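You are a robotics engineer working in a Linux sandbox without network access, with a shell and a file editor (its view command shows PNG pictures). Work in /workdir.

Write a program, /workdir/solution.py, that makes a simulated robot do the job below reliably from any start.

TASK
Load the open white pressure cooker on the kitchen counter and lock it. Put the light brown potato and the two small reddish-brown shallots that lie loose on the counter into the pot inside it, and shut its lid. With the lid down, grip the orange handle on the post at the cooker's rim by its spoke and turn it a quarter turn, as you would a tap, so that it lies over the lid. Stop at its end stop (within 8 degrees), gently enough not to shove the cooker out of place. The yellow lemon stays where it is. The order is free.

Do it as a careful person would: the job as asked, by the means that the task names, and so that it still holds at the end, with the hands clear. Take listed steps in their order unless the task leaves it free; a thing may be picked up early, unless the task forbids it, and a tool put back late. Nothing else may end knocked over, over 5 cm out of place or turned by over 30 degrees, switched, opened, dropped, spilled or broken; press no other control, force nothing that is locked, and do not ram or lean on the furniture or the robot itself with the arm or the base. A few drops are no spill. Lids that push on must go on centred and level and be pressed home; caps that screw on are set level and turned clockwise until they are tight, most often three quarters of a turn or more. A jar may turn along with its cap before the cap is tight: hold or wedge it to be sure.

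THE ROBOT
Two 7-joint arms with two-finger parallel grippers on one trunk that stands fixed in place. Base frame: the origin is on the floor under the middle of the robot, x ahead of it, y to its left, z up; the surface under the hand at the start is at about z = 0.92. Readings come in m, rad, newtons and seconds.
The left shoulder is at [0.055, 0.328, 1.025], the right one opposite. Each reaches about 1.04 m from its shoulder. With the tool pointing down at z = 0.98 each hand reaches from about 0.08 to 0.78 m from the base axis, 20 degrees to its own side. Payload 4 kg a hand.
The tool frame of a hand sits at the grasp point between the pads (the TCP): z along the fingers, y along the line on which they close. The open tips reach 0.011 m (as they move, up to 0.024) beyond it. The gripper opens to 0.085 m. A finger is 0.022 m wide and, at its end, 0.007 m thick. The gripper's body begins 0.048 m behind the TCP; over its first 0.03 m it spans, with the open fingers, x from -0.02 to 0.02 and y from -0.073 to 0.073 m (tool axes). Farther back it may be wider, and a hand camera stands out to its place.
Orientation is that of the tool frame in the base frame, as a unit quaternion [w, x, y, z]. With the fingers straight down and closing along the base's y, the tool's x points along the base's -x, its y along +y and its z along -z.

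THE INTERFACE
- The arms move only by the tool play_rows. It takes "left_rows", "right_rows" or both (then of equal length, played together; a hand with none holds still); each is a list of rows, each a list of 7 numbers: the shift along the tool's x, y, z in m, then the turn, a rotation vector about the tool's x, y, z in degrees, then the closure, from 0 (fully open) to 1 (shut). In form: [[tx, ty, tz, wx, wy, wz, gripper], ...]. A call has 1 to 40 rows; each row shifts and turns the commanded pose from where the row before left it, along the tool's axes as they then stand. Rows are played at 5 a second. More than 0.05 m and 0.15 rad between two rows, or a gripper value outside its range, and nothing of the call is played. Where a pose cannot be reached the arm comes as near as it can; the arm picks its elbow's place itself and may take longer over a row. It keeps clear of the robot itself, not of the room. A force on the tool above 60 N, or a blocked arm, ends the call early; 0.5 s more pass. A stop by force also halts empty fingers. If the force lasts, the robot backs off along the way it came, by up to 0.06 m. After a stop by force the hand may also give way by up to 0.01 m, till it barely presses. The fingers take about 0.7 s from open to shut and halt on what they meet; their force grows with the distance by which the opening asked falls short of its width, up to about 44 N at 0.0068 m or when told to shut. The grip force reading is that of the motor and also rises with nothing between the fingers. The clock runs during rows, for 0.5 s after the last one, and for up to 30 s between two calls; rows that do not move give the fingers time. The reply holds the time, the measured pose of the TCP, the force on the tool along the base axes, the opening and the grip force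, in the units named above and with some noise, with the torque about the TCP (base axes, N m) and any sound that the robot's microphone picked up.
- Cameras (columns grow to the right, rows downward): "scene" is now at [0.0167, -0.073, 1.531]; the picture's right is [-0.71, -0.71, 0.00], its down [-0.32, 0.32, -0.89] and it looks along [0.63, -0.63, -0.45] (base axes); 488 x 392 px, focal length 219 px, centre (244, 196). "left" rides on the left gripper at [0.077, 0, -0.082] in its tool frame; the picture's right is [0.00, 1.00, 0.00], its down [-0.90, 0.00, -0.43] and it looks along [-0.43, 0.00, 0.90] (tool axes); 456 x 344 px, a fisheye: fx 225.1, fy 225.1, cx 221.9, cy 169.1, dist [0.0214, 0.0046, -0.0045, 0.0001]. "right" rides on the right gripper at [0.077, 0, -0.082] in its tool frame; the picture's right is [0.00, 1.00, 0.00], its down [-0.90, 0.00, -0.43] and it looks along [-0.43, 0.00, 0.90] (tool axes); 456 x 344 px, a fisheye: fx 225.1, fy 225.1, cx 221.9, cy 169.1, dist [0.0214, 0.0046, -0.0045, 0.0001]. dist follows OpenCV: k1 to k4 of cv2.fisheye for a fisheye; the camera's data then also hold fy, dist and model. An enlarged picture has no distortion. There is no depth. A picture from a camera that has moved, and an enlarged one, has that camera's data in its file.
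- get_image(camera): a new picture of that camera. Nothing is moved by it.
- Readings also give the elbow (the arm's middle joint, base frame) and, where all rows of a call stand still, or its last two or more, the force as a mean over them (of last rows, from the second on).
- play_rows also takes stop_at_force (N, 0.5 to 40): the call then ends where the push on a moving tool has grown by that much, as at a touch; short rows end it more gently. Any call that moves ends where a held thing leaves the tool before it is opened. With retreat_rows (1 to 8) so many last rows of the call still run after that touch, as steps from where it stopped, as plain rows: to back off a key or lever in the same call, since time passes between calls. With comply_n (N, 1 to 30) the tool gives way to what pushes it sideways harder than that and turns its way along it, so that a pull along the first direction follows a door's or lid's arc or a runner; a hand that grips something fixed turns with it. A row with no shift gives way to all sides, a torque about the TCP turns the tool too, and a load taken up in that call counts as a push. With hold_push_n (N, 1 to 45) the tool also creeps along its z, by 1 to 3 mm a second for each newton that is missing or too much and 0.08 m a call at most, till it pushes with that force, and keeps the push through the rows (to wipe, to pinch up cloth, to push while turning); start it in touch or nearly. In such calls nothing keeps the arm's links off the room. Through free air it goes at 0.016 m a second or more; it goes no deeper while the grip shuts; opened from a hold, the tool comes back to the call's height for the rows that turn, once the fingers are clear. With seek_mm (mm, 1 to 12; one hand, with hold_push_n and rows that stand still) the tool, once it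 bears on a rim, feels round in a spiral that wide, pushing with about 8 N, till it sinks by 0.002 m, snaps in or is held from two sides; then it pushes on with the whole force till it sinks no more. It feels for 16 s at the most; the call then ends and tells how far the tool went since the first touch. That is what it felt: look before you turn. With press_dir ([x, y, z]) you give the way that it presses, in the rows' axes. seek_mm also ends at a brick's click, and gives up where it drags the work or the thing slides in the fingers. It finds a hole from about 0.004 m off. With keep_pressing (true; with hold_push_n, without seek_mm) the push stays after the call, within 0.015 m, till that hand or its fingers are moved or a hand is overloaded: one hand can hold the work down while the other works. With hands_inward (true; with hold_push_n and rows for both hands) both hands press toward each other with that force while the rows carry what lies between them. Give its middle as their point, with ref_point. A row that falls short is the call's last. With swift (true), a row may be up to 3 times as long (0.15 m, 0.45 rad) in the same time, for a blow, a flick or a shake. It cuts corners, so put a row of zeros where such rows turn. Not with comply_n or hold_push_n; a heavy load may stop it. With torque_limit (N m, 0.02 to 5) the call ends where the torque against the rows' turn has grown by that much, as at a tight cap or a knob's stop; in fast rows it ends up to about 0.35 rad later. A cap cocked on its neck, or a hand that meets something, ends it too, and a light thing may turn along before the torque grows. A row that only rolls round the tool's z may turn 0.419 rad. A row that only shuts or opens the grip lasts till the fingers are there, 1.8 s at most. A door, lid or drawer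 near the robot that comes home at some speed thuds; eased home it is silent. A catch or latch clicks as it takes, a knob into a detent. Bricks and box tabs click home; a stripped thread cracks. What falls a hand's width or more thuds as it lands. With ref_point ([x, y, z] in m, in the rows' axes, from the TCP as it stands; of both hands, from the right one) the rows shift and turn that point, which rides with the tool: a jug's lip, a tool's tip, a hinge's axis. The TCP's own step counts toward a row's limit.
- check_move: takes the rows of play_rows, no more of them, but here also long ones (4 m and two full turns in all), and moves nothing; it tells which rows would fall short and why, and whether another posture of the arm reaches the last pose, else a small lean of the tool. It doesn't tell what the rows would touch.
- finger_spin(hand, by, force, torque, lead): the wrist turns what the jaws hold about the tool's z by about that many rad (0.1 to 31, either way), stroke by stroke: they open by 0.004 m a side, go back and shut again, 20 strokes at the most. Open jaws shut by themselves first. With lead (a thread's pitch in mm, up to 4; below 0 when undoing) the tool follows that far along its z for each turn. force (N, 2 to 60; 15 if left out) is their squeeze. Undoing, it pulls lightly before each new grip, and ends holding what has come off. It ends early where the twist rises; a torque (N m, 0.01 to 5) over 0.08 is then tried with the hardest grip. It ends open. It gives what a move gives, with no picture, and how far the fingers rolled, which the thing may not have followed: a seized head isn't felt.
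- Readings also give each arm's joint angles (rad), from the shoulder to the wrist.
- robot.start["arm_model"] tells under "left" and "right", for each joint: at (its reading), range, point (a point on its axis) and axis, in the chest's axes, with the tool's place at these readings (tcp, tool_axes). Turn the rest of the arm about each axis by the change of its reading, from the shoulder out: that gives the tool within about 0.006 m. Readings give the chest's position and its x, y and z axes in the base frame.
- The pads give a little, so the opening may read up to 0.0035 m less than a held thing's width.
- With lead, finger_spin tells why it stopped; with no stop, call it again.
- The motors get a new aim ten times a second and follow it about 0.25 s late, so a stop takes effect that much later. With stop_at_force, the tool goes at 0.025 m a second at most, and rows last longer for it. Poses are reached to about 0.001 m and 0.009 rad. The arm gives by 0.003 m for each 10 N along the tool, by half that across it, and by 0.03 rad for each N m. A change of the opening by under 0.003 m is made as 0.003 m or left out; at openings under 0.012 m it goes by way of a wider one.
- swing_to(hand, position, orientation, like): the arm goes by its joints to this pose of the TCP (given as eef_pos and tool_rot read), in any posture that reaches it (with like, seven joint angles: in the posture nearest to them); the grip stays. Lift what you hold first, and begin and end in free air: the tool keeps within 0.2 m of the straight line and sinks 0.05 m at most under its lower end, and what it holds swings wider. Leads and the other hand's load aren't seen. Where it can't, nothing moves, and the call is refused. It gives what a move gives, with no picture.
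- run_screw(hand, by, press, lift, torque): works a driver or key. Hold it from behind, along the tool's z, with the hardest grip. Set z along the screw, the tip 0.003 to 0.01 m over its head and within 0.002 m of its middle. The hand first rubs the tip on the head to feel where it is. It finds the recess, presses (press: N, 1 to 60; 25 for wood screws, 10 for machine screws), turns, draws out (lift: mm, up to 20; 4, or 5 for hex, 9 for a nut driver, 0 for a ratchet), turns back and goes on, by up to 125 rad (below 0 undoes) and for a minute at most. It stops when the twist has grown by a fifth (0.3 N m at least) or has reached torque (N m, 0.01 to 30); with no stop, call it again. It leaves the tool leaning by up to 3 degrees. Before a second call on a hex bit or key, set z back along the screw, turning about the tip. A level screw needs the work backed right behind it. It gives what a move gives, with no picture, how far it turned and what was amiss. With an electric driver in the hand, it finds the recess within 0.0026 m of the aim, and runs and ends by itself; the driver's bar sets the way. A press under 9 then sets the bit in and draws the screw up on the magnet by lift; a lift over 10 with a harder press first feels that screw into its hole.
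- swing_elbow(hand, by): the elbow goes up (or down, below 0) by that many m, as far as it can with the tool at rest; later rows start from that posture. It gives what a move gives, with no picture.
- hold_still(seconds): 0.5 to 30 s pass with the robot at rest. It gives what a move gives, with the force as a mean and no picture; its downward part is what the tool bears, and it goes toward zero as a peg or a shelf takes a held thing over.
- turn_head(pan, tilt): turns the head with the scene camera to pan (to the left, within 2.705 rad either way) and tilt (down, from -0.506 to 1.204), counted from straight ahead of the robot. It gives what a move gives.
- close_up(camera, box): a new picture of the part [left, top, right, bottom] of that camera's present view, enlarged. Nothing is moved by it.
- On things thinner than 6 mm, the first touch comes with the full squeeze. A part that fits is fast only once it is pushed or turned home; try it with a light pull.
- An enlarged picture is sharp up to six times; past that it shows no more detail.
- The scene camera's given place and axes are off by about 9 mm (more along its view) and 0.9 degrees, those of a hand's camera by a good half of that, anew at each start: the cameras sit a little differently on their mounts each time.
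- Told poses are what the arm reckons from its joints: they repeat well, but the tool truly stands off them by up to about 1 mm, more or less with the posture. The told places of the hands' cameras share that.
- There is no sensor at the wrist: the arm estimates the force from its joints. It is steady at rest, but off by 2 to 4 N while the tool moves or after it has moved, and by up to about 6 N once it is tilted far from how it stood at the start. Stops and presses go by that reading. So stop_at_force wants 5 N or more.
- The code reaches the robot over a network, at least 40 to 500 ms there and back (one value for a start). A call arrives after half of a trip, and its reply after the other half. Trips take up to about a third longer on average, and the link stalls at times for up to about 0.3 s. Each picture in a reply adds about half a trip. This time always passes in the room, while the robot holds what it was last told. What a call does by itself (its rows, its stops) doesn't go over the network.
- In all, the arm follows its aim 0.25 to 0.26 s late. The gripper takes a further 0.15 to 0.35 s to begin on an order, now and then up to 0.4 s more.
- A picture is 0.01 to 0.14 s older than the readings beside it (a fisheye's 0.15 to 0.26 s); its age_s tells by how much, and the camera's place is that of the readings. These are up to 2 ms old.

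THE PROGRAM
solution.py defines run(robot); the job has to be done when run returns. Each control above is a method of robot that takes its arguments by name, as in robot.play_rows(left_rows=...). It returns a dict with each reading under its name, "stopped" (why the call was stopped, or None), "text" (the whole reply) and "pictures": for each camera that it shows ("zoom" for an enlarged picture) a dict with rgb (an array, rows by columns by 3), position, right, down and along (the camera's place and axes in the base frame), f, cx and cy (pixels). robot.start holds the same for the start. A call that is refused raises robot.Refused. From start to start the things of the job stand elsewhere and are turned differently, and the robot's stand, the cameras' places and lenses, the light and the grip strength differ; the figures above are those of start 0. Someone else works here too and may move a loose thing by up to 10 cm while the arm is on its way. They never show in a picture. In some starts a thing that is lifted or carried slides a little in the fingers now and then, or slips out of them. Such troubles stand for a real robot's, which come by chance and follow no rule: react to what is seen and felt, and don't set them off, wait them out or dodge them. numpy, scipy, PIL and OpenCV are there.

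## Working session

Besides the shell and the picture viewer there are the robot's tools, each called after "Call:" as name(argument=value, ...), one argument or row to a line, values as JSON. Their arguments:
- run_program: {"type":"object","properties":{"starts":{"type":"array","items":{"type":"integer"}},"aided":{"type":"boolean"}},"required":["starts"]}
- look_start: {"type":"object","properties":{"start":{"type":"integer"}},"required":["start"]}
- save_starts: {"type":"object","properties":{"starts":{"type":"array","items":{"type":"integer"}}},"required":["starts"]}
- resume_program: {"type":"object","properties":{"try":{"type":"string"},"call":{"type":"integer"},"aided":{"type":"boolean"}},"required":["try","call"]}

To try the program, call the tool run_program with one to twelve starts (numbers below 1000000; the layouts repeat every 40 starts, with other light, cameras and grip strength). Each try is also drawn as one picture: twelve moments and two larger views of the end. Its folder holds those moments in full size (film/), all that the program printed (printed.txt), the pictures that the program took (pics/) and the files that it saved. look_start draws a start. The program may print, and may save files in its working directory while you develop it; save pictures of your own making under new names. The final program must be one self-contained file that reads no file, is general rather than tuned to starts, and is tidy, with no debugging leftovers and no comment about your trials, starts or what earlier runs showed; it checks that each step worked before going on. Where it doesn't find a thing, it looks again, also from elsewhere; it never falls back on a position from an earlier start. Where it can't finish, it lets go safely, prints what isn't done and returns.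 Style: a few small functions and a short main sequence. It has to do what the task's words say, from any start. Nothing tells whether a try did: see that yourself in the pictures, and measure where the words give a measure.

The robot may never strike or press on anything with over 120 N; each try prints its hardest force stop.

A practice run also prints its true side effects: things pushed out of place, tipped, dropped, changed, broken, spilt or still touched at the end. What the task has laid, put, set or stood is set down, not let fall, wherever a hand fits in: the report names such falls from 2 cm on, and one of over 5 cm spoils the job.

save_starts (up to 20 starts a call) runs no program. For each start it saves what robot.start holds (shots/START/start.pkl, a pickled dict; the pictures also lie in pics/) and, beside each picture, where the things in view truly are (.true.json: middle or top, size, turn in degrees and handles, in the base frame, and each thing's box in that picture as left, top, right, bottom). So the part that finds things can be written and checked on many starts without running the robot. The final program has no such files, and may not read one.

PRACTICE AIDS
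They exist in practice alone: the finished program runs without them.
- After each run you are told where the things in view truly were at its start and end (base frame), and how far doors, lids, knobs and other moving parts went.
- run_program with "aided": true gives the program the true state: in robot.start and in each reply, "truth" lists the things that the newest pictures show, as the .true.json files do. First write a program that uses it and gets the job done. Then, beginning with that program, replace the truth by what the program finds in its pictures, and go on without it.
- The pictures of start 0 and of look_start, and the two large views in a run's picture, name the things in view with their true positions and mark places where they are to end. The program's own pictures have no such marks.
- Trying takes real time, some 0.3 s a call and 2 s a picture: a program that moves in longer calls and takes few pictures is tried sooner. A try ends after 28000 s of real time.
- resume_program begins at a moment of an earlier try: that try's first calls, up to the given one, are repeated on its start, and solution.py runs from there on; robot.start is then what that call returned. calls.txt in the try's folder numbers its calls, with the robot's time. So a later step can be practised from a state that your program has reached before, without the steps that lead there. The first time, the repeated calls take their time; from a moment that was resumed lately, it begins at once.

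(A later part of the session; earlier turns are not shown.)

View /workdir/view/m0.png

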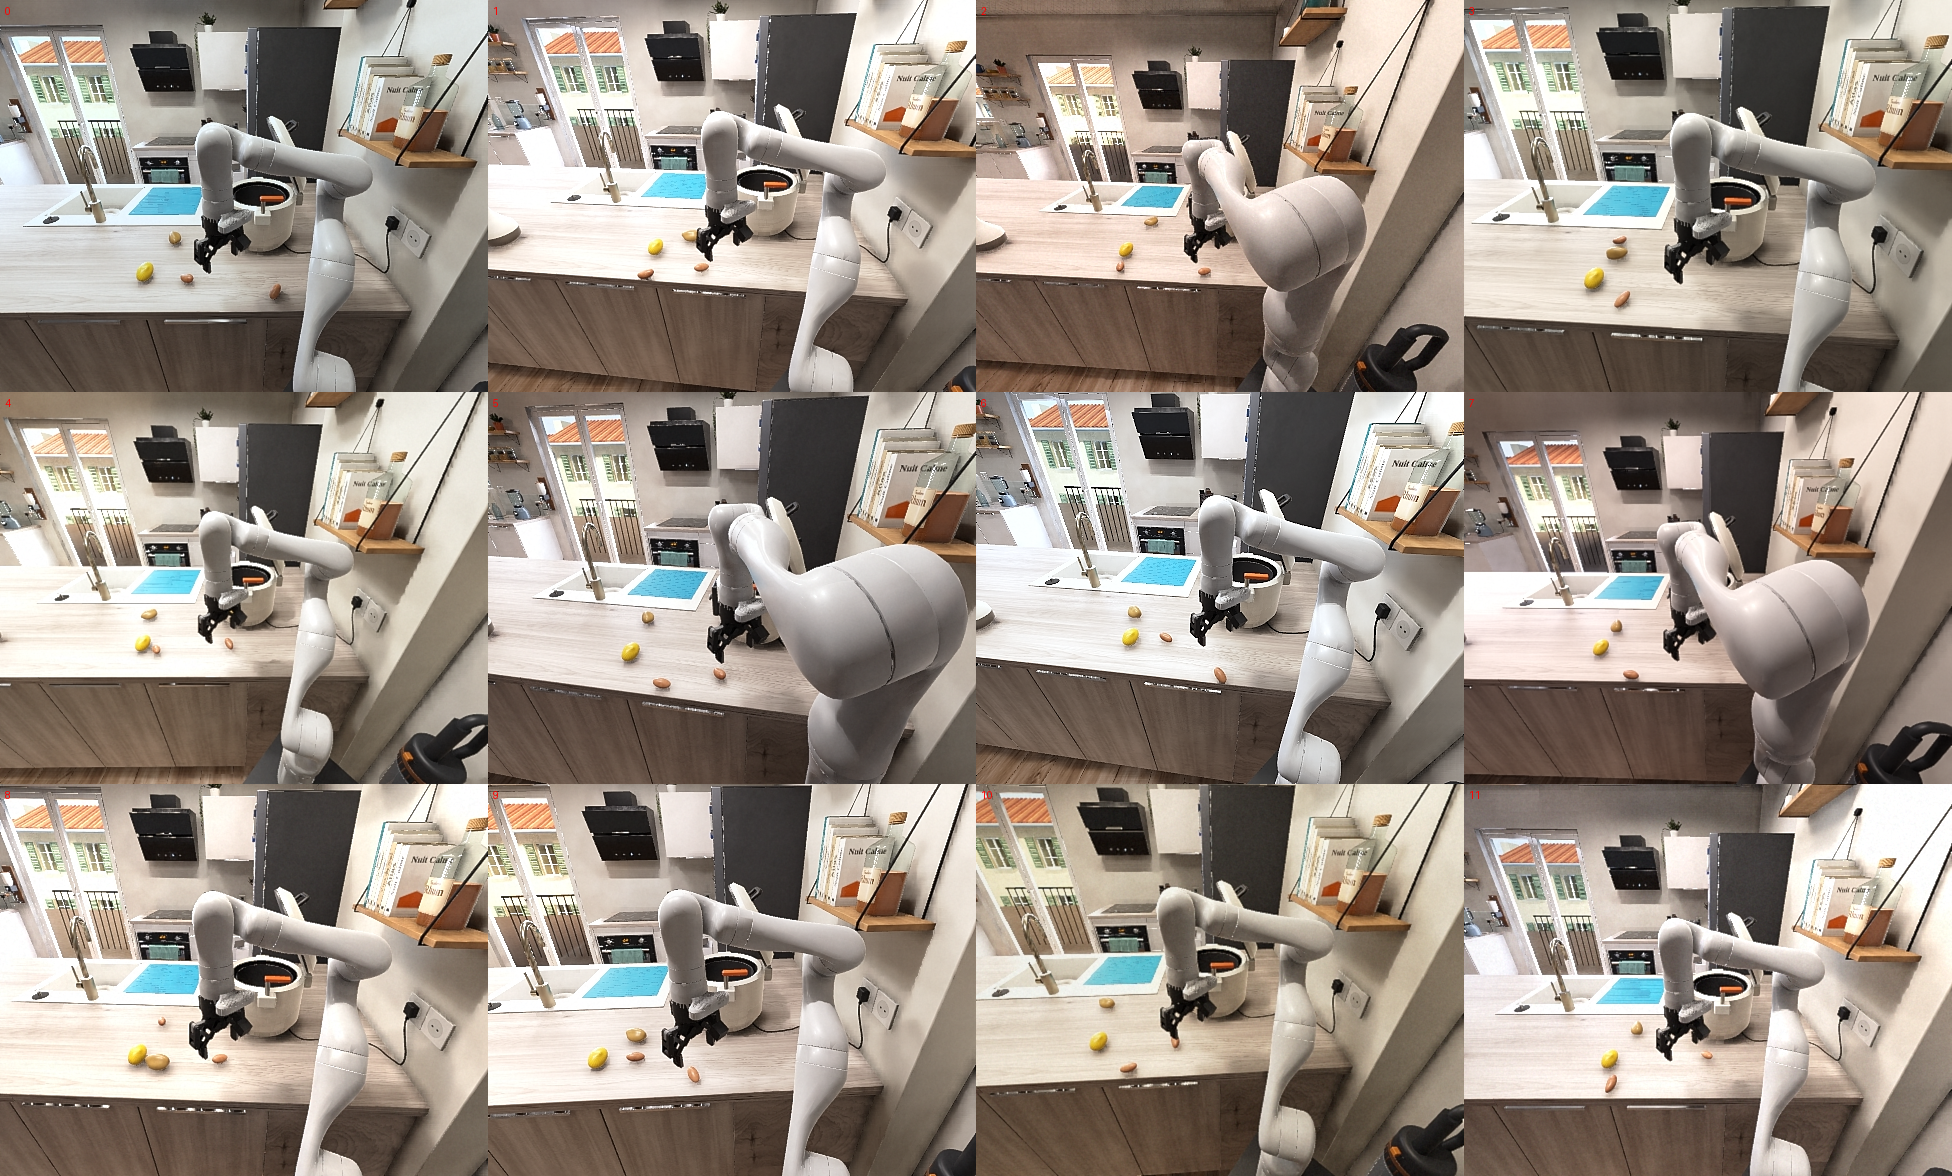

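```bash
cd /workdir; cat > tr.py <<'E'
import json,pickle,numpy as np
def truth(s):
    T=[]
    for c in ['scene','right','left']:
        for x in json.load(open(f'/workdir/shots/{s}/pics/000_{c}.true.json'))['things']:
            if not any(y['name']==x['name'] and y['centre']==x['centre'] for y in T): T.append(x)
    return T
def start(s): return pickle.load(open(f'/workdir/shots/{s}/start.pkl','rb'))
E
python3 -c "
from tr import *
for s in range(40):
    T=truth(s); d=start(s)
    g=lambda n:([x for x in T if x['name']==n] or [{}])[0]
    pot=g('cooker pot'); lid=g('pressure cooker lid'); lk=g('pressure cooker lid lock'); ck=g('pressure cooker')
    print(s,d['head pan, tilt'],pot.get('centre'),pot.get('yaw'),'lid',lid.get('pivot'),lid.get('now'),lid.get('handles'),'lk',lk.get('pivot'),lk.get('now'),'q',d['right_joint angles'][:3], 'lem',g('lemon').get('centre'))
"; python3 -c "
from tr import *
print(set(x['name'] for s in range(40) for x in truth(s)))
print(set((x['name'],tuple(x.get('size',[]))) for s in range(40) for x in truth(s)))
for s in range(40):
    p=start(s)['pictures']; print(s,p['scene']['f'],p['scene']['position'],p['right']['f'],p['right']['cx'],p['right']['cy'],p['right']['position'],p['right']['along'])
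" | head -20
```

```text
0 [-0.787, 0.464] [0.566, -0.707, 1.041] 135.0 lid [0.449, -0.824, 1.148] 64.9 [[0.479, -0.794, 1.421]] lk [0.444, -0.585, 1.17] 0.0 q [2.04, -0.733, 1.047] lem [0.686, -0.224, 0.944]
1 [-0.7, 0.503] [0.601, -0.742, 1.041] 135.0 lid [0.484, -0.859, 1.148] 64.9 [[0.514, -0.829, 1.421]] lk [0.479, -0.621, 1.17] 0.0 q [2.039, -0.733, 1.047] lem [0.721, -0.259, 0.944]
2 [-0.737, 0.447] [0.672, -0.672, 1.041] 135.0 lid [0.555, -0.788, 1.148] 64.9 [[0.585, -0.758, 1.421]] lk [0.55, -0.55, 1.17] 0.0 q [1.518, 0.241, 1.897] lem None
3 [-0.723, 0.456] [0.601, -0.672, 1.041] 135.0 lid [0.484, -0.788, 1.148] 64.9 [[0.514, -0.758, 1.421]] lk [0.479, -0.55, 1.17] 0.0 q [2.039, -0.733, 1.047] lem [0.721, -0.188, 0.944]
4 [-0.794, 0.508] [0.601, -0.672, 1.041] 135.0 lid [0.484, -0.788, 1.148] 64.9 [[0.514, -0.758, 1.421]] lk [0.479, -0.55, 1.17] 0.0 q [2.04, -0.733, 1.047] lem [0.721, -0.188, 0.944]
5 [-0.653, 0.482] [0.636, -0.636, 1.041] 135.0 lid [0.52, -0.753, 1.148] 64.9 [[0.55, -0.723, 1.421]] lk [0.515, -0.515, 1.17] 0.0 q [1.518, 0.241, 1.895] lem None
6 [-0.672, 0.534] [0.601, -0.672, 1.041] 135.0 lid [0.484, -0.788, 1.148] 64.9 [[0.514, -0.758, 1.421]] lk [0.479, -0.55, 1.17] 0.0 q [2.04, -0.733, 1.047] lem [0.721, -0.188, 0.944]
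7 [-0.761, 0.461] [0.672, -0.672, 1.041] 135.0 lid [0.555, -0.788, 1.148] 64.9 [[0.585, -0.758, 1.421]] lk [0.55, -0.55, 1.17] 0.0 q [1.517, 0.239, 1.894] lem None
8 [-0.75, 0.482] [0.566, -0.707, 1.041] 135.0 lid [0.449, -0.824, 1.148] 64.9 [[0.479, -0.794, 1.421]] lk [0.444, -0.585, 1.17] 0.0 q [2.04, -0.733, 1.045] lem [0.686, -0.224, 0.944]
9 [-0.836, 0.461] [0.636, -0.707, 1.041] 135.0 lid [0.52, -0.824, 1.148] 64.9 [[0.55, -0.794, 1.421]] lk [0.515, -0.585, 1.17] 0.0 q [2.042, -0.731, 1.051] lem [0.756, -0.224, 0.944]
10 [-0.827, 0.534] [0.601, -0.672, 1.041] 135.0 lid [0.484, -0.788, 1.148] 64.9 [[0.514, -0.758, 1.421]] lk [0.479, -0.55, 1.17] 0.0 q [2.04, -0.731, 1.052] lem [0.721, -0.188, 0.944]
11 [-0.785, 0.424] [0.566, -0.707, 1.041] 135.0 lid [0.449, -0.824, 1.148] 64.9 [[0.479, -0.794, 1.421]] lk [0.444, -0.585, 1.17] 0.0 q [2.04, -0.733, 1.049] lem [0.686, -0.224, 0.944]
12 [-0.888, 0.492] [0.601, -0.672, 1.041] 135.0 lid [0.484, -0.788, 1.148] 64.9 [[0.514, -0.758, 1.421]] lk [0.479, -0.55, 1.17] 0.0 q [2.039, -0.733, 1.047] lem [0.721, -0.188, 0.944]
13 [-0.675, 0.469] [0.601, -0.672, 1.041] 135.0 lid [0.484, -0.788, 1.148] 64.9 [[0.514, -0.758, 1.421]] lk [0.479, -0.55, 1.17] 0.0 q [2.04, -0.733, 1.047] lem [0.721, -0.188, 0.944]
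14 [-0.705, 0.426] [0.566, -0.707, 1.041] 135.0 lid [0.449, -0.824, 1.148] 64.9 [[0.479, -0.794, 1.421]] lk [0.444, -0.585, 1.17] 0.0 q [2.04, -0.733, 1.047] lem [0.686, -0.224, 0.944]
15 [-0.714, 0.524] [0.601, -0.672, 1.041] 135.0 lid [0.484, -0.788, 1.148] 64.9 [[0.514, -0.758, 1.421]] lk [0.479, -0.55, 1.17] 0.0 q [2.04, -0.733, 1.047] lem [0.721, -0.188, 0.944]
16 [-0.752, 0.415] [0.636, -0.636, 1.041] 135.0 lid [0.52, -0.753, 1.148] 64.9 [[0.55, -0.723, 1.421]] lk None None q [1.517, 0.241, 1.894] lem None
17 [-0.696, 0.518] [0.636, -0.636, 1.041] 135.0 lid [0.52, -0.753, 1.148] 64.9 [[0.55, -0.723, 1.421]] lk [0.515, -0.515, 1.17] 0.0 q [1.518, 0.241, 1.894] lem None
18 [-0.625, 0.417] [0.672, -0.672, 1.041] 135.0 lid [0.555, -0.788, 1.148] 64.9 [[0.585, -0.758, 1.421]] lk [0.55, -0.55, 1.17] 0.0 q [1.518, 0.241, 1.895] lem None
19 [-0.702, 0.44] [0.601, -0.672, 1.041] 135.0 lid [0.484, -0.788, 1.148] 64.9 [[0.514, -0.758, 1.421]] lk [0.479, -0.55, 1.17] 0.0 q [2.04, -0.733, 1.044] lem [0.721, -0.188, 0.944]
20 [-0.719, 0.517] [0.636, -0.636, 1.041] 135.0 lid [0.52, -0.753, 1.148] 64.9 [[0.55, -0.723, 1.421]] lk [0.515, -0.515, 1.17] 0.0 q [1.518, 0.241, 1.895] lem None
21 [-0.737, 0.433] [0.601, -0.672, 1.041] 135.0 lid [0.484, -0.788, 1.148] 64.9 [[0.514, -0.758, 1.421]] lk [0.479, -0.55, 1.17] 0.0 q [2.039, -0.733, 1.047] lem [0.721, -0.188, 0.944]
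22 [-0.712, 0.51] [0.601, -0.672, 1.041] 135.0 lid [0.484, -0.788, 1.148] 64.9 [[0.514, -0.758, 1.421]] lk [0.479, -0.55, 1.17] 0.0 q [2.039, -0.733, 1.047] lem [0.721, -0.188, 0.944]
23 [-0.82, 0.494] [0.566, -0.707, 1.041] 135.0 lid [0.449, -0.824, 1.148] 64.9 [[0.479, -0.794, 1.421]] lk [0.444, -0.585, 1.17] 0.0 q [2.039, -0.733, 1.047] lem [0.686, -0.224, 0.944]
24 [-0.82, 0.543] [0.601, -0.672, 1.041] 135.0 lid [0.484, -0.788, 1.148] 64.9 [[0.514, -0.758, 1.421]] lk [0.479, -0.55, 1.17] 0.0 q [2.04, -0.731, 1.047] lem [0.721, -0.188, 0.944]
25 [-0.773, 0.475] [0.601, -0.672, 1.041] 135.0 lid [0.484, -0.788, 1.148] 64.9 [[0.514, -0.758, 1.421]] lk [0.479, -0.55, 1.17] 0.0 q [2.039, -0.733, 1.047] lem [0.721, -0.188, 0.944]
26 [-0.665, 0.468] [0.601, -0.672, 1.041] 135.0 lid [0.484, -0.788, 1.148] 64.9 [[0.514, -0.758, 1.421]] lk [0.479, -0.55, 1.17] 0.0 q [2.042, -0.733, 1.047] lem [0.721, -0.188, 0.944]
27 [-0.801, 0.461] [0.566, -0.707, 1.041] 135.0 lid [0.449, -0.824, 1.148] 64.9 [[0.479, -0.794, 1.421]] lk [0.444, -0.585, 1.17] 0.0 q [2.039, -0.733, 1.047] lem [0.686, -0.224, 0.944]
28 [-0.707, 0.51] [0.601, -0.672, 1.041] 135.0 lid [0.484, -0.788, 1.148] 64.9 [[0.514, -0.758, 1.421]] lk [0.479, -0.55, 1.17] 0.0 q [2.039, -0.733, 1.047] lem [0.721, -0.188, 0.944]
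29 [-0.887, 0.482] [0.636, -0.707, 1.041] 135.0 lid [0.52, -0.824, 1.148] 64.9 [[0.55, -0.794, 1.421]] lk [0.515, -0.585, 1.17] 0.0 q [2.039, -0.733, 1.047] lem [0.756, -0.224, 0.944]
30 [-0.766, 0.529] [0.601, -0.672, 1.041] 135.0 lid [0.484, -0.788, 1.148] 64.9 [[0.514, -0.758, 1.421]] lk [0.479, -0.55, 1.17] 0.0 q [2.04, -0.733, 1.047] lem [0.721, -0.188, 0.944]
31 [-0.744, 0.506] [0.566, -0.707, 1.041] 135.0 lid [0.449, -0.824, 1.148] 64.9 [[0.479, -0.794, 1.421]] lk [0.444, -0.585, 1.17] 0.0 q [2.04, -0.735, 1.045] lem [0.686, -0.224, 0.944]
32 [-0.705, 0.426] [0.636, -0.636, 1.041] 135.0 lid [0.52, -0.753, 1.148] 64.9 [[0.55, -0.723, 1.421]] lk [0.515, -0.515, 1.17] 0.0 q [1.517, 0.241, 1.894] lem None
33 [-0.731, 0.41] [0.636, -0.636, 1.041] 135.0 lid [0.52, -0.753, 1.148] 64.9 [[0.55, -0.723, 1.421]] lk [0.515, -0.515, 1.17] 0.0 q [1.518, 0.241, 1.895] lem None
34 [-0.848, 0.417] [0.566, -0.707, 1.041] 135.0 lid [0.449, -0.824, 1.148] 64.9 [[0.479, -0.794, 1.421]] lk [0.444, -0.585, 1.17] 0.0 q [2.039, -0.733, 1.049] lem [0.686, -0.224, 0.944]
35 [-0.759, 0.497] [0.636, -0.707, 1.041] 135.0 lid [0.52, -0.824, 1.148] 64.9 [[0.55, -0.794, 1.421]] lk [0.515, -0.585, 1.17] 0.0 q [2.039, -0.733, 1.047] lem [0.756, -0.224, 0.944]
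36 [-0.738, 0.393] [0.601, -0.672, 1.041] 135.0 lid [0.484, -0.788, 1.148] 64.9 [[0.514, -0.758, 1.421]] lk [0.479, -0.55, 1.17] 0.0 q [2.04, -0.733, 1.047] lem [0.721, -0.188, 0.944]
37 [-0.681, 0.511] [0.566, -0.707, 1.041] 135.0 lid [0.449, -0.824, 1.148] 64.9 [[0.479, -0.794, 1.421]] lk [0.444, -0.585, 1.17] 0.0 q [2.037, -0.733, 1.047] lem [0.686, -0.224, 0.944]
38 [-0.744, 0.401] [0.601, -0.742, 1.041] 135.0 lid [0.484, -0.859, 1.148] 64.9 [[0.514, -0.829, 1.421]] lk [0.479, -0.621, 1.17] 0.0 q [2.039, -0.733, 1.047] lem [0.721, -0.259, 0.944]
39 [-0.672, 0.545] [0.601, -0.672, 1.041] 135.0 lid [0.484, -0.788, 1.148] 64.9 [[0.514, -0.758, 1.421]] lk [0.479, -0.55, 1.17] 0.0 q [2.04, -0.731, 1.047] lem [0.721, -0.188, 0.944]
{'lemon', 'pressure cooker start button', 'shallot', 'pressure cooker lid', 'pressure cooker programme dial', 'pressure cooker lid lock', 'pressure cooker', 'cooker pot', 'potato'}
{('pressure cooker lid', ()), ('pressure cooker', (0.37, 0.352, 0.225)), ('cooker pot', (0.224, 0.218, 0.172)), ('potato', (0.079, 0.054, 0.046)), ('pressure cooker programme dial', ()), ('pressure cooker start button', ()), ('shallot', (0.06, 0.032, 0.03)), ('shallot', (0.057, 0.031, 0.029)), ('lemon', ()), ('pressure cooker lid lock', ())}
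0 218.7 [ 0.0167 -0.073   1.531 ] 225.1 221.9 169.1 [ 0.297  -0.3344  1.2098] [ 4.304e-01  5.000e-04 -9.026e-01]
1 215.8 [ 0.0221 -0.0657  1.5272] 225.1 221.9 169.1 [ 0.2969 -0.3345  1.21  ] [ 0.4302 -0.     -0.9028]
2 183.2 [ 0.0206 -0.0695  1.5329] 225.1 221.9 169.1 [ 0.2957 -0.3355  1.2102] [ 4.325e-01  1.000e-04 -9.016e-01]
3 248.3 [ 0.0214 -0.0684  1.5319] 225.1 221.9 169.1 [ 0.2961 -0.3346  1.2102] [ 4.295e-01 -2.000e-04 -9.031e-01]
4 193.4 [ 0.0155 -0.0727  1.5267] 225.1 221.9 169.1 [ 0.2959 -0.3359  1.21  ] [ 4.287e-01 -7.000e-04 -9.035e-01]
5 234.8 [ 0.0255 -0.0623  1.5293] 225.1 221.9 169.1 [ 0.298  -0.3355  1.2101] [ 0.4311 -0.001  -0.9022]
6 218.9 [ 0.0233 -0.0629  1.524 ] 225.1 221.9 169.1 [ 0.2971 -0.335   1.21  ] [ 0.4287  0.0015 -0.9035]
7 199.8 [ 0.0187 -0.0712  1.5314] 225.1 221.9 169.1 [ 0.2961 -0.3365  1.2097] [ 0.429   0.0023 -0.9033]
8 234.4 [ 0.0191 -0.07    1.5293] 225.1 221.9 169.1 [ 0.2951 -0.336   1.2101] [ 0.4318 -0.0015 -0.902 ]
9 246.6 [ 0.0132 -0.0766  1.5314] 225.1 221.9 169.1 [ 0.2979 -0.3344  1.2097] [ 0.4311 -0.0016 -0.9023]
10 216.0 [ 0.0125 -0.0745  1.524 ] 225.1 221.9 169.1 [ 0.2978 -0.334   1.2106] [ 4.283e-01 -9.000e-04 -9.036e-01]
11 203.4 [ 0.0176 -0.0734  1.5353] 225.1 221.9 169.1 [ 0.2968 -0.3356  1.2105] [ 0.4309 -0.0015 -0.9024]
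12 230.5 [ 0.0086 -0.0794  1.5283] 225.1 221.9 169.1 [ 0.297  -0.3343  1.2097] [ 4.295e-01  4.000e-04 -9.030e-01]
13 238.1 [ 0.0244 -0.0643  1.5307] 225.1 221.9 169.1 [ 0.2962 -0.3361  1.2102] [ 4.295e-01 -3.000e-04 -9.031e-01]
14 193.7 [ 0.0232 -0.0673  1.5351] 225.1 221.9 169.1 [ 0.2962 -0.3345  1.2105] [ 0.43    0.0013 -0.9028]
15 187.6 [ 0.0207 -0.0665  1.5251] 225.1 221.9 169.1 [ 0.2961 -0.3348  1.2102] [ 4.299e-01  3.000e-04 -9.029e-01]
16 187.2 [ 0.0201 -0.0712  1.5363] 225.1 221.9 169.1 [ 0.2959 -0.3356  1.2101] [ 4.313e-01  7.000e-04 -9.022e-01]
17 233.6 [ 0.0248 -0.0675  1.5236] 225.1 221.9 169.1 [ 0.2961 -0.3348  1.21  ] [ 4.303e-01  4.000e-04 -9.027e-01]
```

View /workdir/view/m2.png

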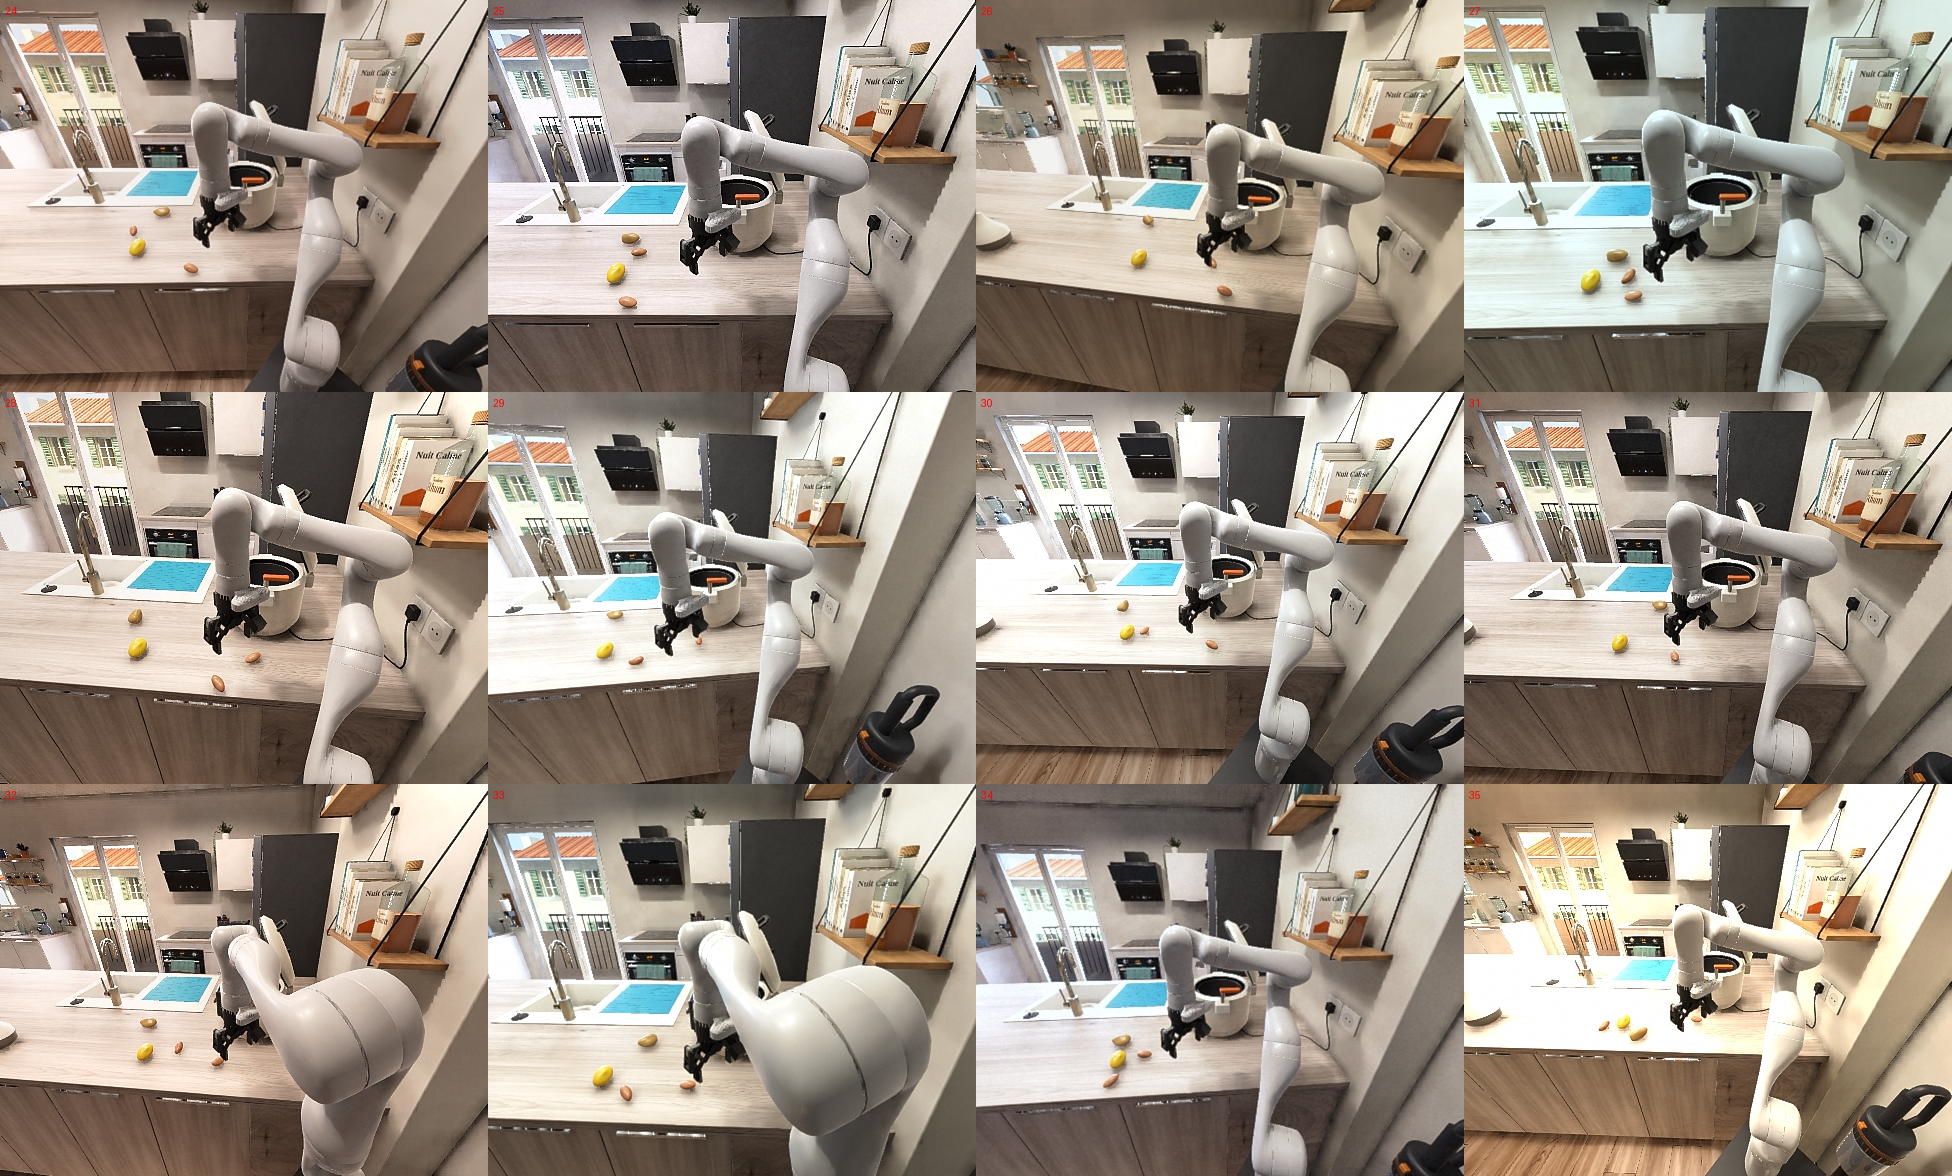

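```bash
cd /workdir; cat > solution.py <<'E'
import numpy as np, pickle
from scipy.spatial.transform import Rotation as Rot
def pose(r,h):
    w,x,y,z=r[h+'_tool_rot']; return np.array(r[h+'_eef_pos']),Rot.from_quat([x,y,z,w]).as_matrix()
def quat(R):
    x,y,z,w=Rot.from_matrix(R).as_quat(); return [w,x,y,z]
CAM=np.array([0.077,0,-0.082]); 
CR=np.array([[0,1,0],[-0.902,0,-0.4319],[-0.4319,0,0.902]]).T
def look(c,t,down=(0,0,-1)):
    a=np.array(t,float)-c; a/=np.linalg.norm(a); d=np.array(down,float); d-=a*(d@a); d/=np.linalg.norm(d); r=np.cross(d,a)
    R=np.c_[r,d,a]@CR.T
    R=Rot.from_matrix(R).as_matrix()
    return np.array(c)-R@CAM,R
def run(robot):
    print([m for m in dir(robot) if not m.startswith('_')])
    s=robot.start
    print(s.keys())
    p,R=pose(s,'right')
    r=robot.play_rows(right_rows=[[0,0.04,-0.005,0,0,0,0]]*7)
    print(r['text']); print(r.keys(), r['pictures'].keys())
    r=robot.turn_head(pan=-0.8,tilt=0.5); print(r['text'],r['pictures'].keys())
    r=robot.get_image(camera='scene'); print(r['text'])
    r=robot.close_up(camera='scene',box=[190,100,340,270]); print(r['text'],{k:(v if k!='rgb' else v.shape) for k,v in r['pictures']['zoom'].items()})
    for c in [(0.45,-0.3,1.35),(0.65,-0.35,1.35),(0.6,-0.45,1.45)]:
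        p,R=look(np.array(c),(0.55,-0.72,1.17))
        try:
            r=robot.swing_to(hand='right',position=list(p),orientation=quat(R)); print(r['text'])
            r=robot.get_image(camera='right')
            r=robot.close_up(camera='right',box=[108,60,348,280]); print(r['text'],{k:(v if k!='rgb' else v.shape) for k,v in r['pictures']['zoom'].items()})
            r=robot.close_up(camera='scene',box=[100,80,340,270])
        except robot.Refused as e: print('refused',e)
    r=robot.check_move(right_rows=[[0,0,0.5,0,0,0,0]]); print(r['text'],r.keys())
E
```

```text
(no output)
```

Call:
run_program(
  starts=[0],
  aided=true,
)

```text
start 0: the program ran to its end; ended at 17 s after 11 calls; force stops 0; side effects: none; picture: runs/004_start0/film.png
truly, at the start (base frame, m): potato middle [0.79, -0.401, 0.942], turned 164.0 degrees; cooker pot middle [0.566, -0.707, 1.041], turned 135.0 degrees; shallot middle [0.302, -0.493, 0.934], turned 102.0 degrees; shallot middle [0.56, -0.318, 0.934], turned -165.0 degrees; pressure cooker lid middle [0.491, -0.782, 1.304], turned to 64.9 degrees (shut 0.0, open 85.0); pressure cooker lid lock middle [0.429, -0.6, 1.183], turned to 0.0 degrees (shut 0.0, open 90.0); lemon middle [0.686, -0.224, 0.944]; pressure cooker middle [0.563, -0.71, 1.032], turned 135.0 degrees
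truly, at the end (base frame, m): potato middle [0.79, -0.401, 0.942], turned 164.0 degrees; cooker pot middle [0.566, -0.707, 1.041], turned 135.0 degrees; shallot middle [0.302, -0.493, 0.934], turned 102.0 degrees; shallot middle [0.56, -0.318, 0.934], turned -165.0 degrees; pressure cooker lid middle [0.491, -0.782, 1.304], turned to 64.9 degrees (shut 0.0, open 85.0); pressure cooker lid lock middle [0.429, -0.6, 1.183], turned to 0.0 degrees (shut 0.0, open 90.0); pressure cooker middle [0.563, -0.71, 1.032], turned 135.0 degrees; lemon middle [0.686, -0.224, 0.944]; pressure cooker steam valve middle [0.467, -0.82, 1.301], slid to 0.0 (shut 0.0, open 0.02)
truly, parts that move: pressure cooker lid turns from 0 (shut) to 85 (open) degrees: 64.9 at the start, 64.9 to 64.9 on the way, 64.9 at the end; pressure cooker lid lock turns from 0 (shut) to 90 (open) degrees: 0 at the start, 0 to 0 on the way, 0 at the end; pressure cooker programme dial turns from 0 (shut) to 210 (open) degrees: 0 at the start, 0 to 0 on the way, 0 at the end; pressure cooker steam valve slides from 0 (shut) to 20 (open) mm: 0 at the start, 0 to 0 on the way, 0 at the end; pressure cooker start button slides from 0 (shut) to 2 (open) mm: -0 at the start, -0 to -0 on the way, -0 at the end
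t_grasp_force', 'right_joint angles', 'right_elbow', "right joints allow a turn about the tool's z of", 'chest position', 'chest axes', 'head pan, tilt', 'truth', 'pictures']) dict_keys([])
clock: 3.4
left_eef_pos: [0.3736, 0.3356, 1.129]
left_tool_rot: [0.001, 0.0, 1.0, 0.0]
left_ft_force: [0.8, -0.5, 0.6]
left_torque: [0.22, 0.07, 0.08]
left_grip_width: 0.0851
left_grasp_force: 0.2
left_joint angles: [-1.906, -0.367, -1.347, 1.569, -0.358, 1.651, -2.597]
left_elbow: [0.102, 0.1788, 1.4151]
right_eef_pos: [0.373, -0.0554, 1.164]
right_tool_rot: [0.0, 0.0, 1.0, 0.0]
right_ft_force: [0.6, -0.4, -0.6]
right_torque: [-0.02, 0.07, 0.03]
right_grip_width: 0.0851
right_grasp_force: 0.0
right_joint angles: [3.033, -0.532, 1.667, 1.216, 0.55, 1.827, 1.943]
right_elbow: [0.268, -0.34, 1.3911]
chest position: [0.0, 0.0001, 1.0249]
chest axes: [[1.0, 0.0, 0.0], [0.0, 1.0, 0.0], [0.0, 0.0, 1.0]]
head pan, tilt: [-0.798, 0.497] dict_keys([])
taken
2.31 times; it has an f, cx and cy of its own {'position': array([ 0.0154, -0.0732,  1.5277]), 'right': array([-0.7158, -0.6983,  0.    ]), 'down': array([-0.3331,  0.3414, -0.8789]), 'along': array([ 0.6138, -0.6291, -0.4769]), 'f': 504.2, 'cx': 195.6, 'cy': 221.4, 'age_s': 0.046, 'rgb': (392, 488, 3)}
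clock: 16.1
left_eef_pos: [0.3736, 0.3355, 1.129]
left_tool_rot: [0.001, 0.0, 1.0, 0.0]
left_ft_force: [0.5, -0.8, 0.5]
left_torque: [0.29, 0.06, 0.33]
left_grip_width: 0.0851
left_grasp_force: 0.0
left_joint angles: [-1.906, -0.367, -1.347, 1.569, -0.358, 1.651, -2.597]
left_elbow: [0.102, 0.1788, 1.4151]
right_eef_pos: [0.4696, -0.3837, 1.2775]
right_tool_rot: [0.45, 0.54, -0.425, 0.571]
right_ft_force: [1.8, -0.9, 1.2]
right_torque: [-0.04, -0.1, -0.32]
right_grip_width: 0.0851
right_grasp_force: 0.1
right_joint angles: [1.312, 0.482, 0.997, 1.766, 1.203, 1.541, -2.005]
right_elbow: [0.1188, -0.139, 1.3951]
chest position: [0.0, 0.0001, 1.0249]
chest axes: [[1.0, 0.0, 0.0], [0.0, 1.0, 0.0], [0.0, 0.0, 1.0]]
head pan, tilt: [-0.798, 0.497]
1.58 times; it has an f, cx and cy of its own {'position': array([ 0.4503, -0.2995,  1.3489]), 'right': array([-0.9721, -0.2346, -0.    ]), 'down': array([-0.0892,  0.3695, -0.925 ]), 'along': array([ 0.2169, -0.8991, -0.3801]), 'f': 355.3, 'cx': 213.6, 'cy': 225.8, 'age_s': 0.156, 'rgb': (456, 456, 3)}
refused it found no way there; nothing moved
refused it found no way there; nothing moved
every row is in reach dict_keys(['stopped', 'text', 'every row is in reach', 'truth', 'pictures'])
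```

```bash
cd /workdir; ls -R runs/004_start0; head -c 2500 runs/004_start0/printed.txt; cat runs/004_start0/calls.txt
```

```text
runs/004_start0:
calls.txt
film
film.png
pics
printed.txt
solution.py

runs/004_start0/film:
00_0s.png
01_0s.png
02_4s.png
03_4s.png
04_4s.png
05_4s.png
06_16s.png
07_16s.png
08_16s.png
09_16s.png
10_17s.png
11_17s.png

runs/004_start0/pics:
000_left.json
000_left.png
000_right.json
000_right.png
000_scene.json
000_scene.png
003_scene.json
003_scene.png
004_zoom.json
004_zoom.png
007_right.json
007_right.png
008_zoom.json
008_zoom.png
009_zoom.json
009_zoom.png
['Refused', 'start']
dict_keys(['stopped', 'text', 'clock', 'left_eef_pos', 'left_tool_rot', 'left_ft_force', 'left_torque', 'left_grip_width', 'left_grasp_force', 'left_joint angles', 'left_elbow', 'right_eef_pos', 'right_tool_rot', 'right_ft_force', 'right_torque', 'right_grip_width', 'right_grasp_force', 'right_joint angles', 'right_elbow', 'chest position', 'chest axes', 'head pan, tilt', 'truth', 'pictures', 'arm_model'])
clock: 2.2
left_eef_pos: [0.3736, 0.3356, 1.129]
left_tool_rot: [0.001, 0.0, 1.0, 0.0]
left_ft_force: [0.7, -0.8, 0.6]
left_torque: [0.26, 0.06, 0.08]
left_grip_width: 0.0851
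left_grasp_force: 0.1
left_joint angles: [-1.904, -0.367, -1.347, 1.569, -0.358, 1.651, -2.597]
left_elbow: [0.102, 0.1788, 1.4151]
right_eef_pos: [0.373, -0.055, 1.1636]
right_tool_rot: [-0.001, 0.0, 1.0, -0.001]
right_ft_force: [0.9, -0.6, -0.6]
right_torque: [-0.01, 0.09, 0.04]
right_grip_width: 0.0851
right_grasp_force: 0.0
right_joint angles: [3.039, -0.534, 1.67, 1.215, 0.55, 1.829, 1.943]
right_elbow: [0.2689, -0.339, 1.3899]
right joints allow a turn about the tool's z of: [5.061, -1.222]
chest position: [0.0, 0.0001, 1.0249]
chest axes: [[1.0, 0.0001, 0.0], [-0.0001, 1.0, 0.0], [0.0, 0.0, 1.0]]
head pan, tilt: [-0.787, 0.464]
dict_keys(['stopped', 'text', 'clock', 'left_eef_pos', 'left_tool_rot', 'left_ft_force', 'left_torque', 'left_grip_width', 'left_grasp_force', 'left_joint angles', 'left_elbow', 'right_eef_pos', 'right_tool_rot', 'right_ft_force', 'right_torque', 'right_grip_width', 'right_grasp_force', 'right_joint angles', 'right_elbow', "right joints allow a turn about the tool's z of", 'chest position', 'chest axes', 'head pan, tilt', 'truth', 'pictures']) dict_keys([])
clock: 3.4
left_eef_pos: [0.3736, 0.3356, 1.129]
left_tool_rot: [0.001, 0.0, 1.0, 0.0]
left_ft_force: [0.8, -0.5, 0.6]
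left_torque: [0.22, 0.07, 0.08]
left_grip_width: 0.0851
left_grasp_force: 0.2
left_joint angles: [-1.906, -0.367, -1.347, 1.569, -0.358, 1.651, -2.597]
left_elbow: [0.102, 0.1788, 1.4151]
right_eef_pos: [0.373, -0.0554, 1.164]
right_tool_rot: [0.0, 0.0, 1.0, 0.0]
right_ft_force: [0.6, -0.4, -0.6]
right_torque: [-0.02, 0.07, 0.03]
right_grip_width: 0.0851
right_grasp_force: 0.0
right_joint angles: [3.033, -0.532, 1.667, 1.216, 0.55, 1.827, 1.943]
right_elbow: [0.268, -0.34, 1.3911]
chest position: [0.0, 0.0001, 1.0249]
chest axes: [[1.0, 0.0, 0.0], [0.0, 1.0, 0.0], [0.0, 0.0, 1.0]]
head pan, tilt: [-0.798, 0.497] dict_keys([])
taken
2.31 times; it has an f, cx an1 2.2 s play_rows
2 3.4 s turn_head
3 3.5 s get_image
4 3.8 s close_up
5 16.1 s swing_to
6 16.2 s get_image
7 16.4 s close_up
8 16.7 s close_up
9 17.2 s check_move
```

View /workdir/runs/004_start0/pics/008_zoom.png

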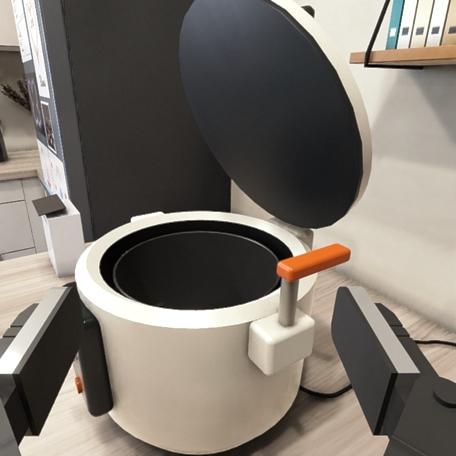

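View /workdir/runs/004_start0/film.png

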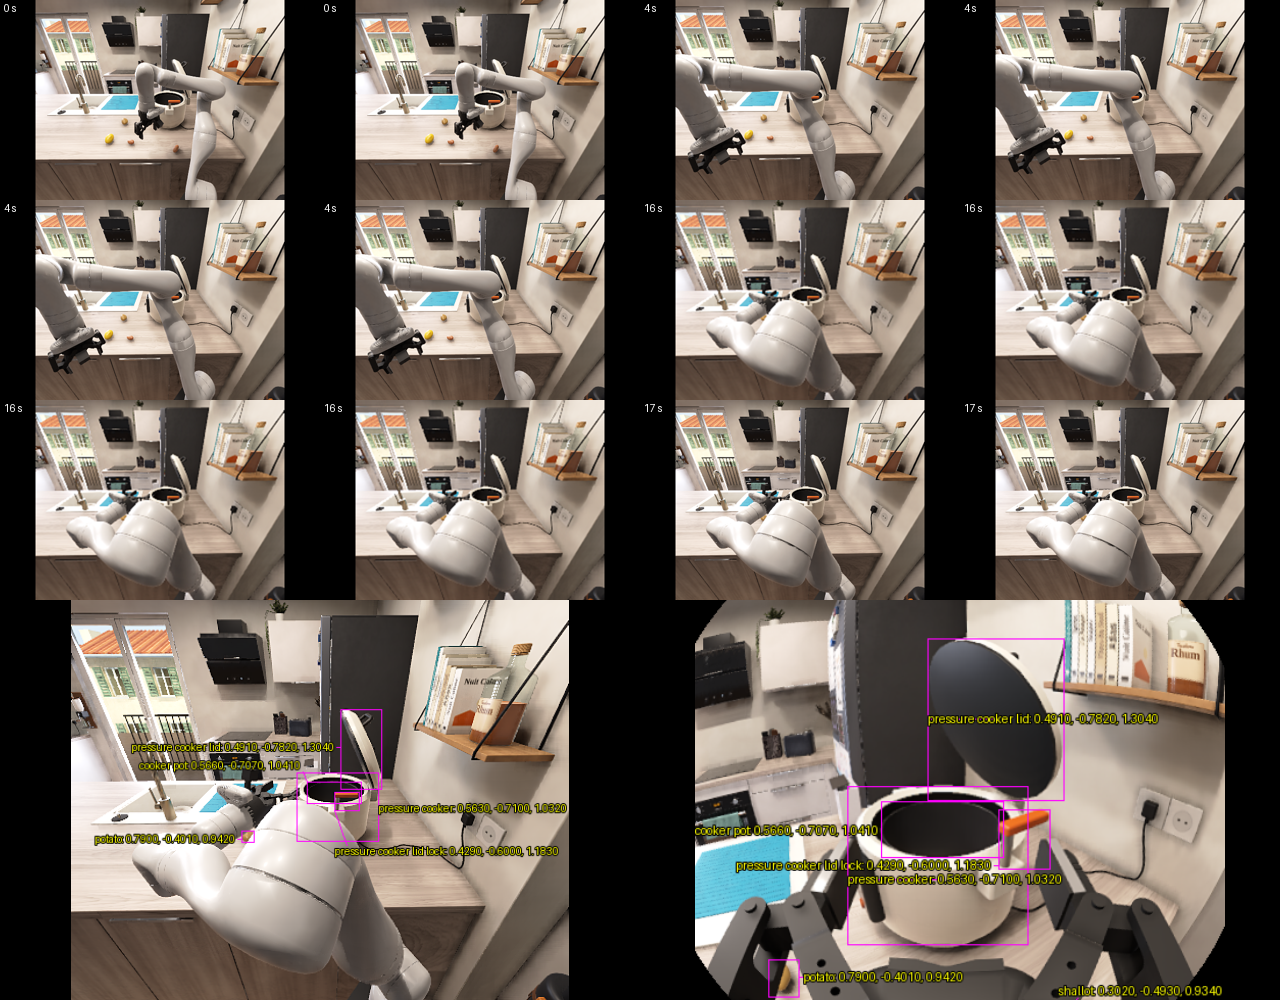

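```bash
cd /workdir; cat > kin.py <<'E'
import numpy as np, cv2
from scipy.spatial.transform import Rotation as Rot
from scipy.optimize import least_squares
def unit(v):
    v=np.asarray(v,float); return v/np.linalg.norm(v)
def rot(v): return cv2.Rodrigues(np.asarray(v,float))[0]
def rotvec(R): return Rot.from_matrix(R).as_rotvec()
def pose(r,h):
    w,x,y,z=r[h+'_tool_rot']; return np.array(r[h+'_eef_pos']),Rot.from_quat([x,y,z,w]).as_matrix()
def quat(R):
    x,y,z,w=Rot.from_matrix(R).as_quat(); return [w,x,y,z]
CAM=np.array([0.077,0,-0.082])
CR=Rot.from_matrix(np.array([[0,1,0],[-0.902,0,-0.4319],[-0.4319,0,0.902]]).T).as_matrix()
def look(c,t,down=(0,0,-1)):
    c=np.array(c,float); a=unit(np.array(t,float)-c); d=np.array(down,float); d=unit(d-a*(d@a)); r=np.cross(d,a)
    R=np.c_[r,d,a]@CR.T
    return c-R@CAM,R
class Arm:
    def __init__(s,start,h):
        m=start['arm_model'][h]; c=np.array(start['chest position'])
        s.q0=np.array(m['at']); s.lo,s.hi=np.array(m['range']).T
        s.P=np.array(m['point'])+c; s.A=np.array([unit(a) for a in m['axis']])
        s.p=np.array(m['tcp'])+c; s.R=Rot.from_matrix(np.array(m['tool_axes']).T).as_matrix()
    def fk(s,q):
        R=np.eye(3); t=np.zeros(3); P=[];A=[]
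        for i in range(7):
            P.append(R@s.P[i]+t); A.append(R@s.A[i])
            Ri=rot(s.A[i]*(q[i]-s.q0[i])); t=t+R@(s.P[i]-Ri@s.P[i]); R=R@Ri
        return R@s.p+t,R@s.R,np.array(P),np.array(A)
    def ik(s,p,R,q,n=60,m=0.05):
        q=np.array(q,float)
        for _ in range(n):
            pp,RR,P,A=s.fk(q); e=np.r_[p-pp,0.3*rotvec(R@RR.T)]
            if np.linalg.norm(e)<2e-4: return q,True
            J=np.r_[np.cross(A,pp-P).T,0.3*A.T]
            for _ in range(3):
                dq=J.T@np.linalg.solve(J@J.T+1e-4*np.eye(6),e)
                bad=((q+dq>s.hi-m)&(q>s.hi-m-1e-3))|((q+dq<s.lo+m)&(q<s.lo+m+1e-3))
                if not bad.any(): break
                J[:,bad]=0
            dq*=min(1,0.3/max(1e-9,abs(dq).max())); q=np.clip(q+dq,s.lo+m,s.hi-m)
        return q,False
def line(p0,R0,p1,R1,step=0.03,ang=0.12):
    w=rotvec(R0.T@R1); n=max(1,int(np.ceil(max(np.linalg.norm(p1-p0)/step,np.linalg.norm(w)/ang))))
    return [(p0+(p1-p0)*k/n,R0@rot(w*k/n)) for k in range(1,n+1)]
def rows(p,R,path,g):
    out=[]
    for p1,R1 in path:
        out.append([*map(float,R.T@(p1-p)),*map(float,np.degrees(rotvec(R.T@R1))),g]); p,R=p1,R1
    return out
def project(pic,X):
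    X=np.atleast_2d(X); c=(X-np.array(pic['position']))@np.array([pic['right'],pic['down'],pic['along']]).T
    if pic.get('model')=='fisheye':
        r=np.hypot(c[:,0],c[:,1]); th=np.arctan2(r,c[:,2]); k=pic['dist']
        d=th*(1+k[0]*th**2+k[1]*th**4+k[2]*th**6+k[3]*th**8)/np.maximum(r,1e-9)
    else: d=1/c[:,2]
    return np.c_[pic['cx']+pic['f']*d*c[:,0],pic['cy']+pic['f']*d*c[:,1]]
def rays(pic,uv):
    uv=np.atleast_2d(uv).astype(float); x=(uv-[pic['cx'],pic['cy']])/pic['f']
    if pic.get('model')=='fisheye':
        d=np.linalg.norm(x,axis=1); th=d.copy(); k=pic['dist']
        for _ in range(8): th=d/(1+k[0]*th**2+k[1]*th**4+k[2]*th**6+k[3]*th**8)
        c=np.c_[x*(np.sin(th)/np.maximum(d,1e-9))[:,None],np.cos(th)]
    else:
        c=np.c_[x,np.ones(len(x))]; c/=np.linalg.norm(c,axis=1)[:,None]
    return c@np.array([pic['right'],pic['down'],pic['along']])
E
cat > main.py <<'E'
def run(robot):
    s=robot.start; r=s
    def go(h,p1,R1):
        nonlocal r
        p,R=pose(r,h); rw=rows(p,R,line(p,R,p1,R1),0)
        for i in range(0,len(rw),40):
            r=robot.play_rows(**{h+'_rows':rw[i:i+40]})
        p,R=pose(r,h); print(h,r['stopped'],np.round(p-p1,4),round(np.linalg.norm(rotvec(R.T@R1)),3),r[h+'_joint angles'],r[h+'_elbow'])
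    def snap(h,box=(60,20,390,320)):
        robot.get_image(camera=h); robot.close_up(camera=h,box=list(box))
    D=np.diag([-1.,1,-1])
    go('right',np.array([0.45,-0.2,1.15]),D)
    go('left',*look((0.45,0.15,1.2),(0.45,-0.2,1.25)))
    snap('left',(130,50,320,290))
    go('right',np.array([0.45,-0.2,1.15]),rot([0,0,np.pi/2])@D)
    snap('left',(130,50,320,290))
    r=robot.play_rows(right_rows=[[0,0,0,0,0,0,1]])
    snap('left',(130,50,320,290))
    go('right',np.array([0.45,-0.2,1.15]),rot([0,0,-np.pi/2])@D)
    snap('left',(130,50,320,290))
    go('left',*look((0.3,0.3,1.3),(0.55,-0.72,1.3)))
    go('right',np.array([0.4,-0.3,1.3]),rot([0,0,-np.pi/2-0.5])@D)
    for c,t in [((0.35,-0.45,1.45),(0.52,-0.75,1.25)),((0.25,-0.6,1.5),(0.5,-0.78,1.3)),((0.45,-0.45,1.5),(0.54,-0.72,1.15)),((0.62,-0.45,1.5),(0.54,-0.72,1.15)),((0.72,-0.45,1.3),(0.54,-0.72,1.15))]:
        go('right',*look(c,t)); snap('right')
E
cat kin.py main.py > solution.py
```

```text
(no output)
```

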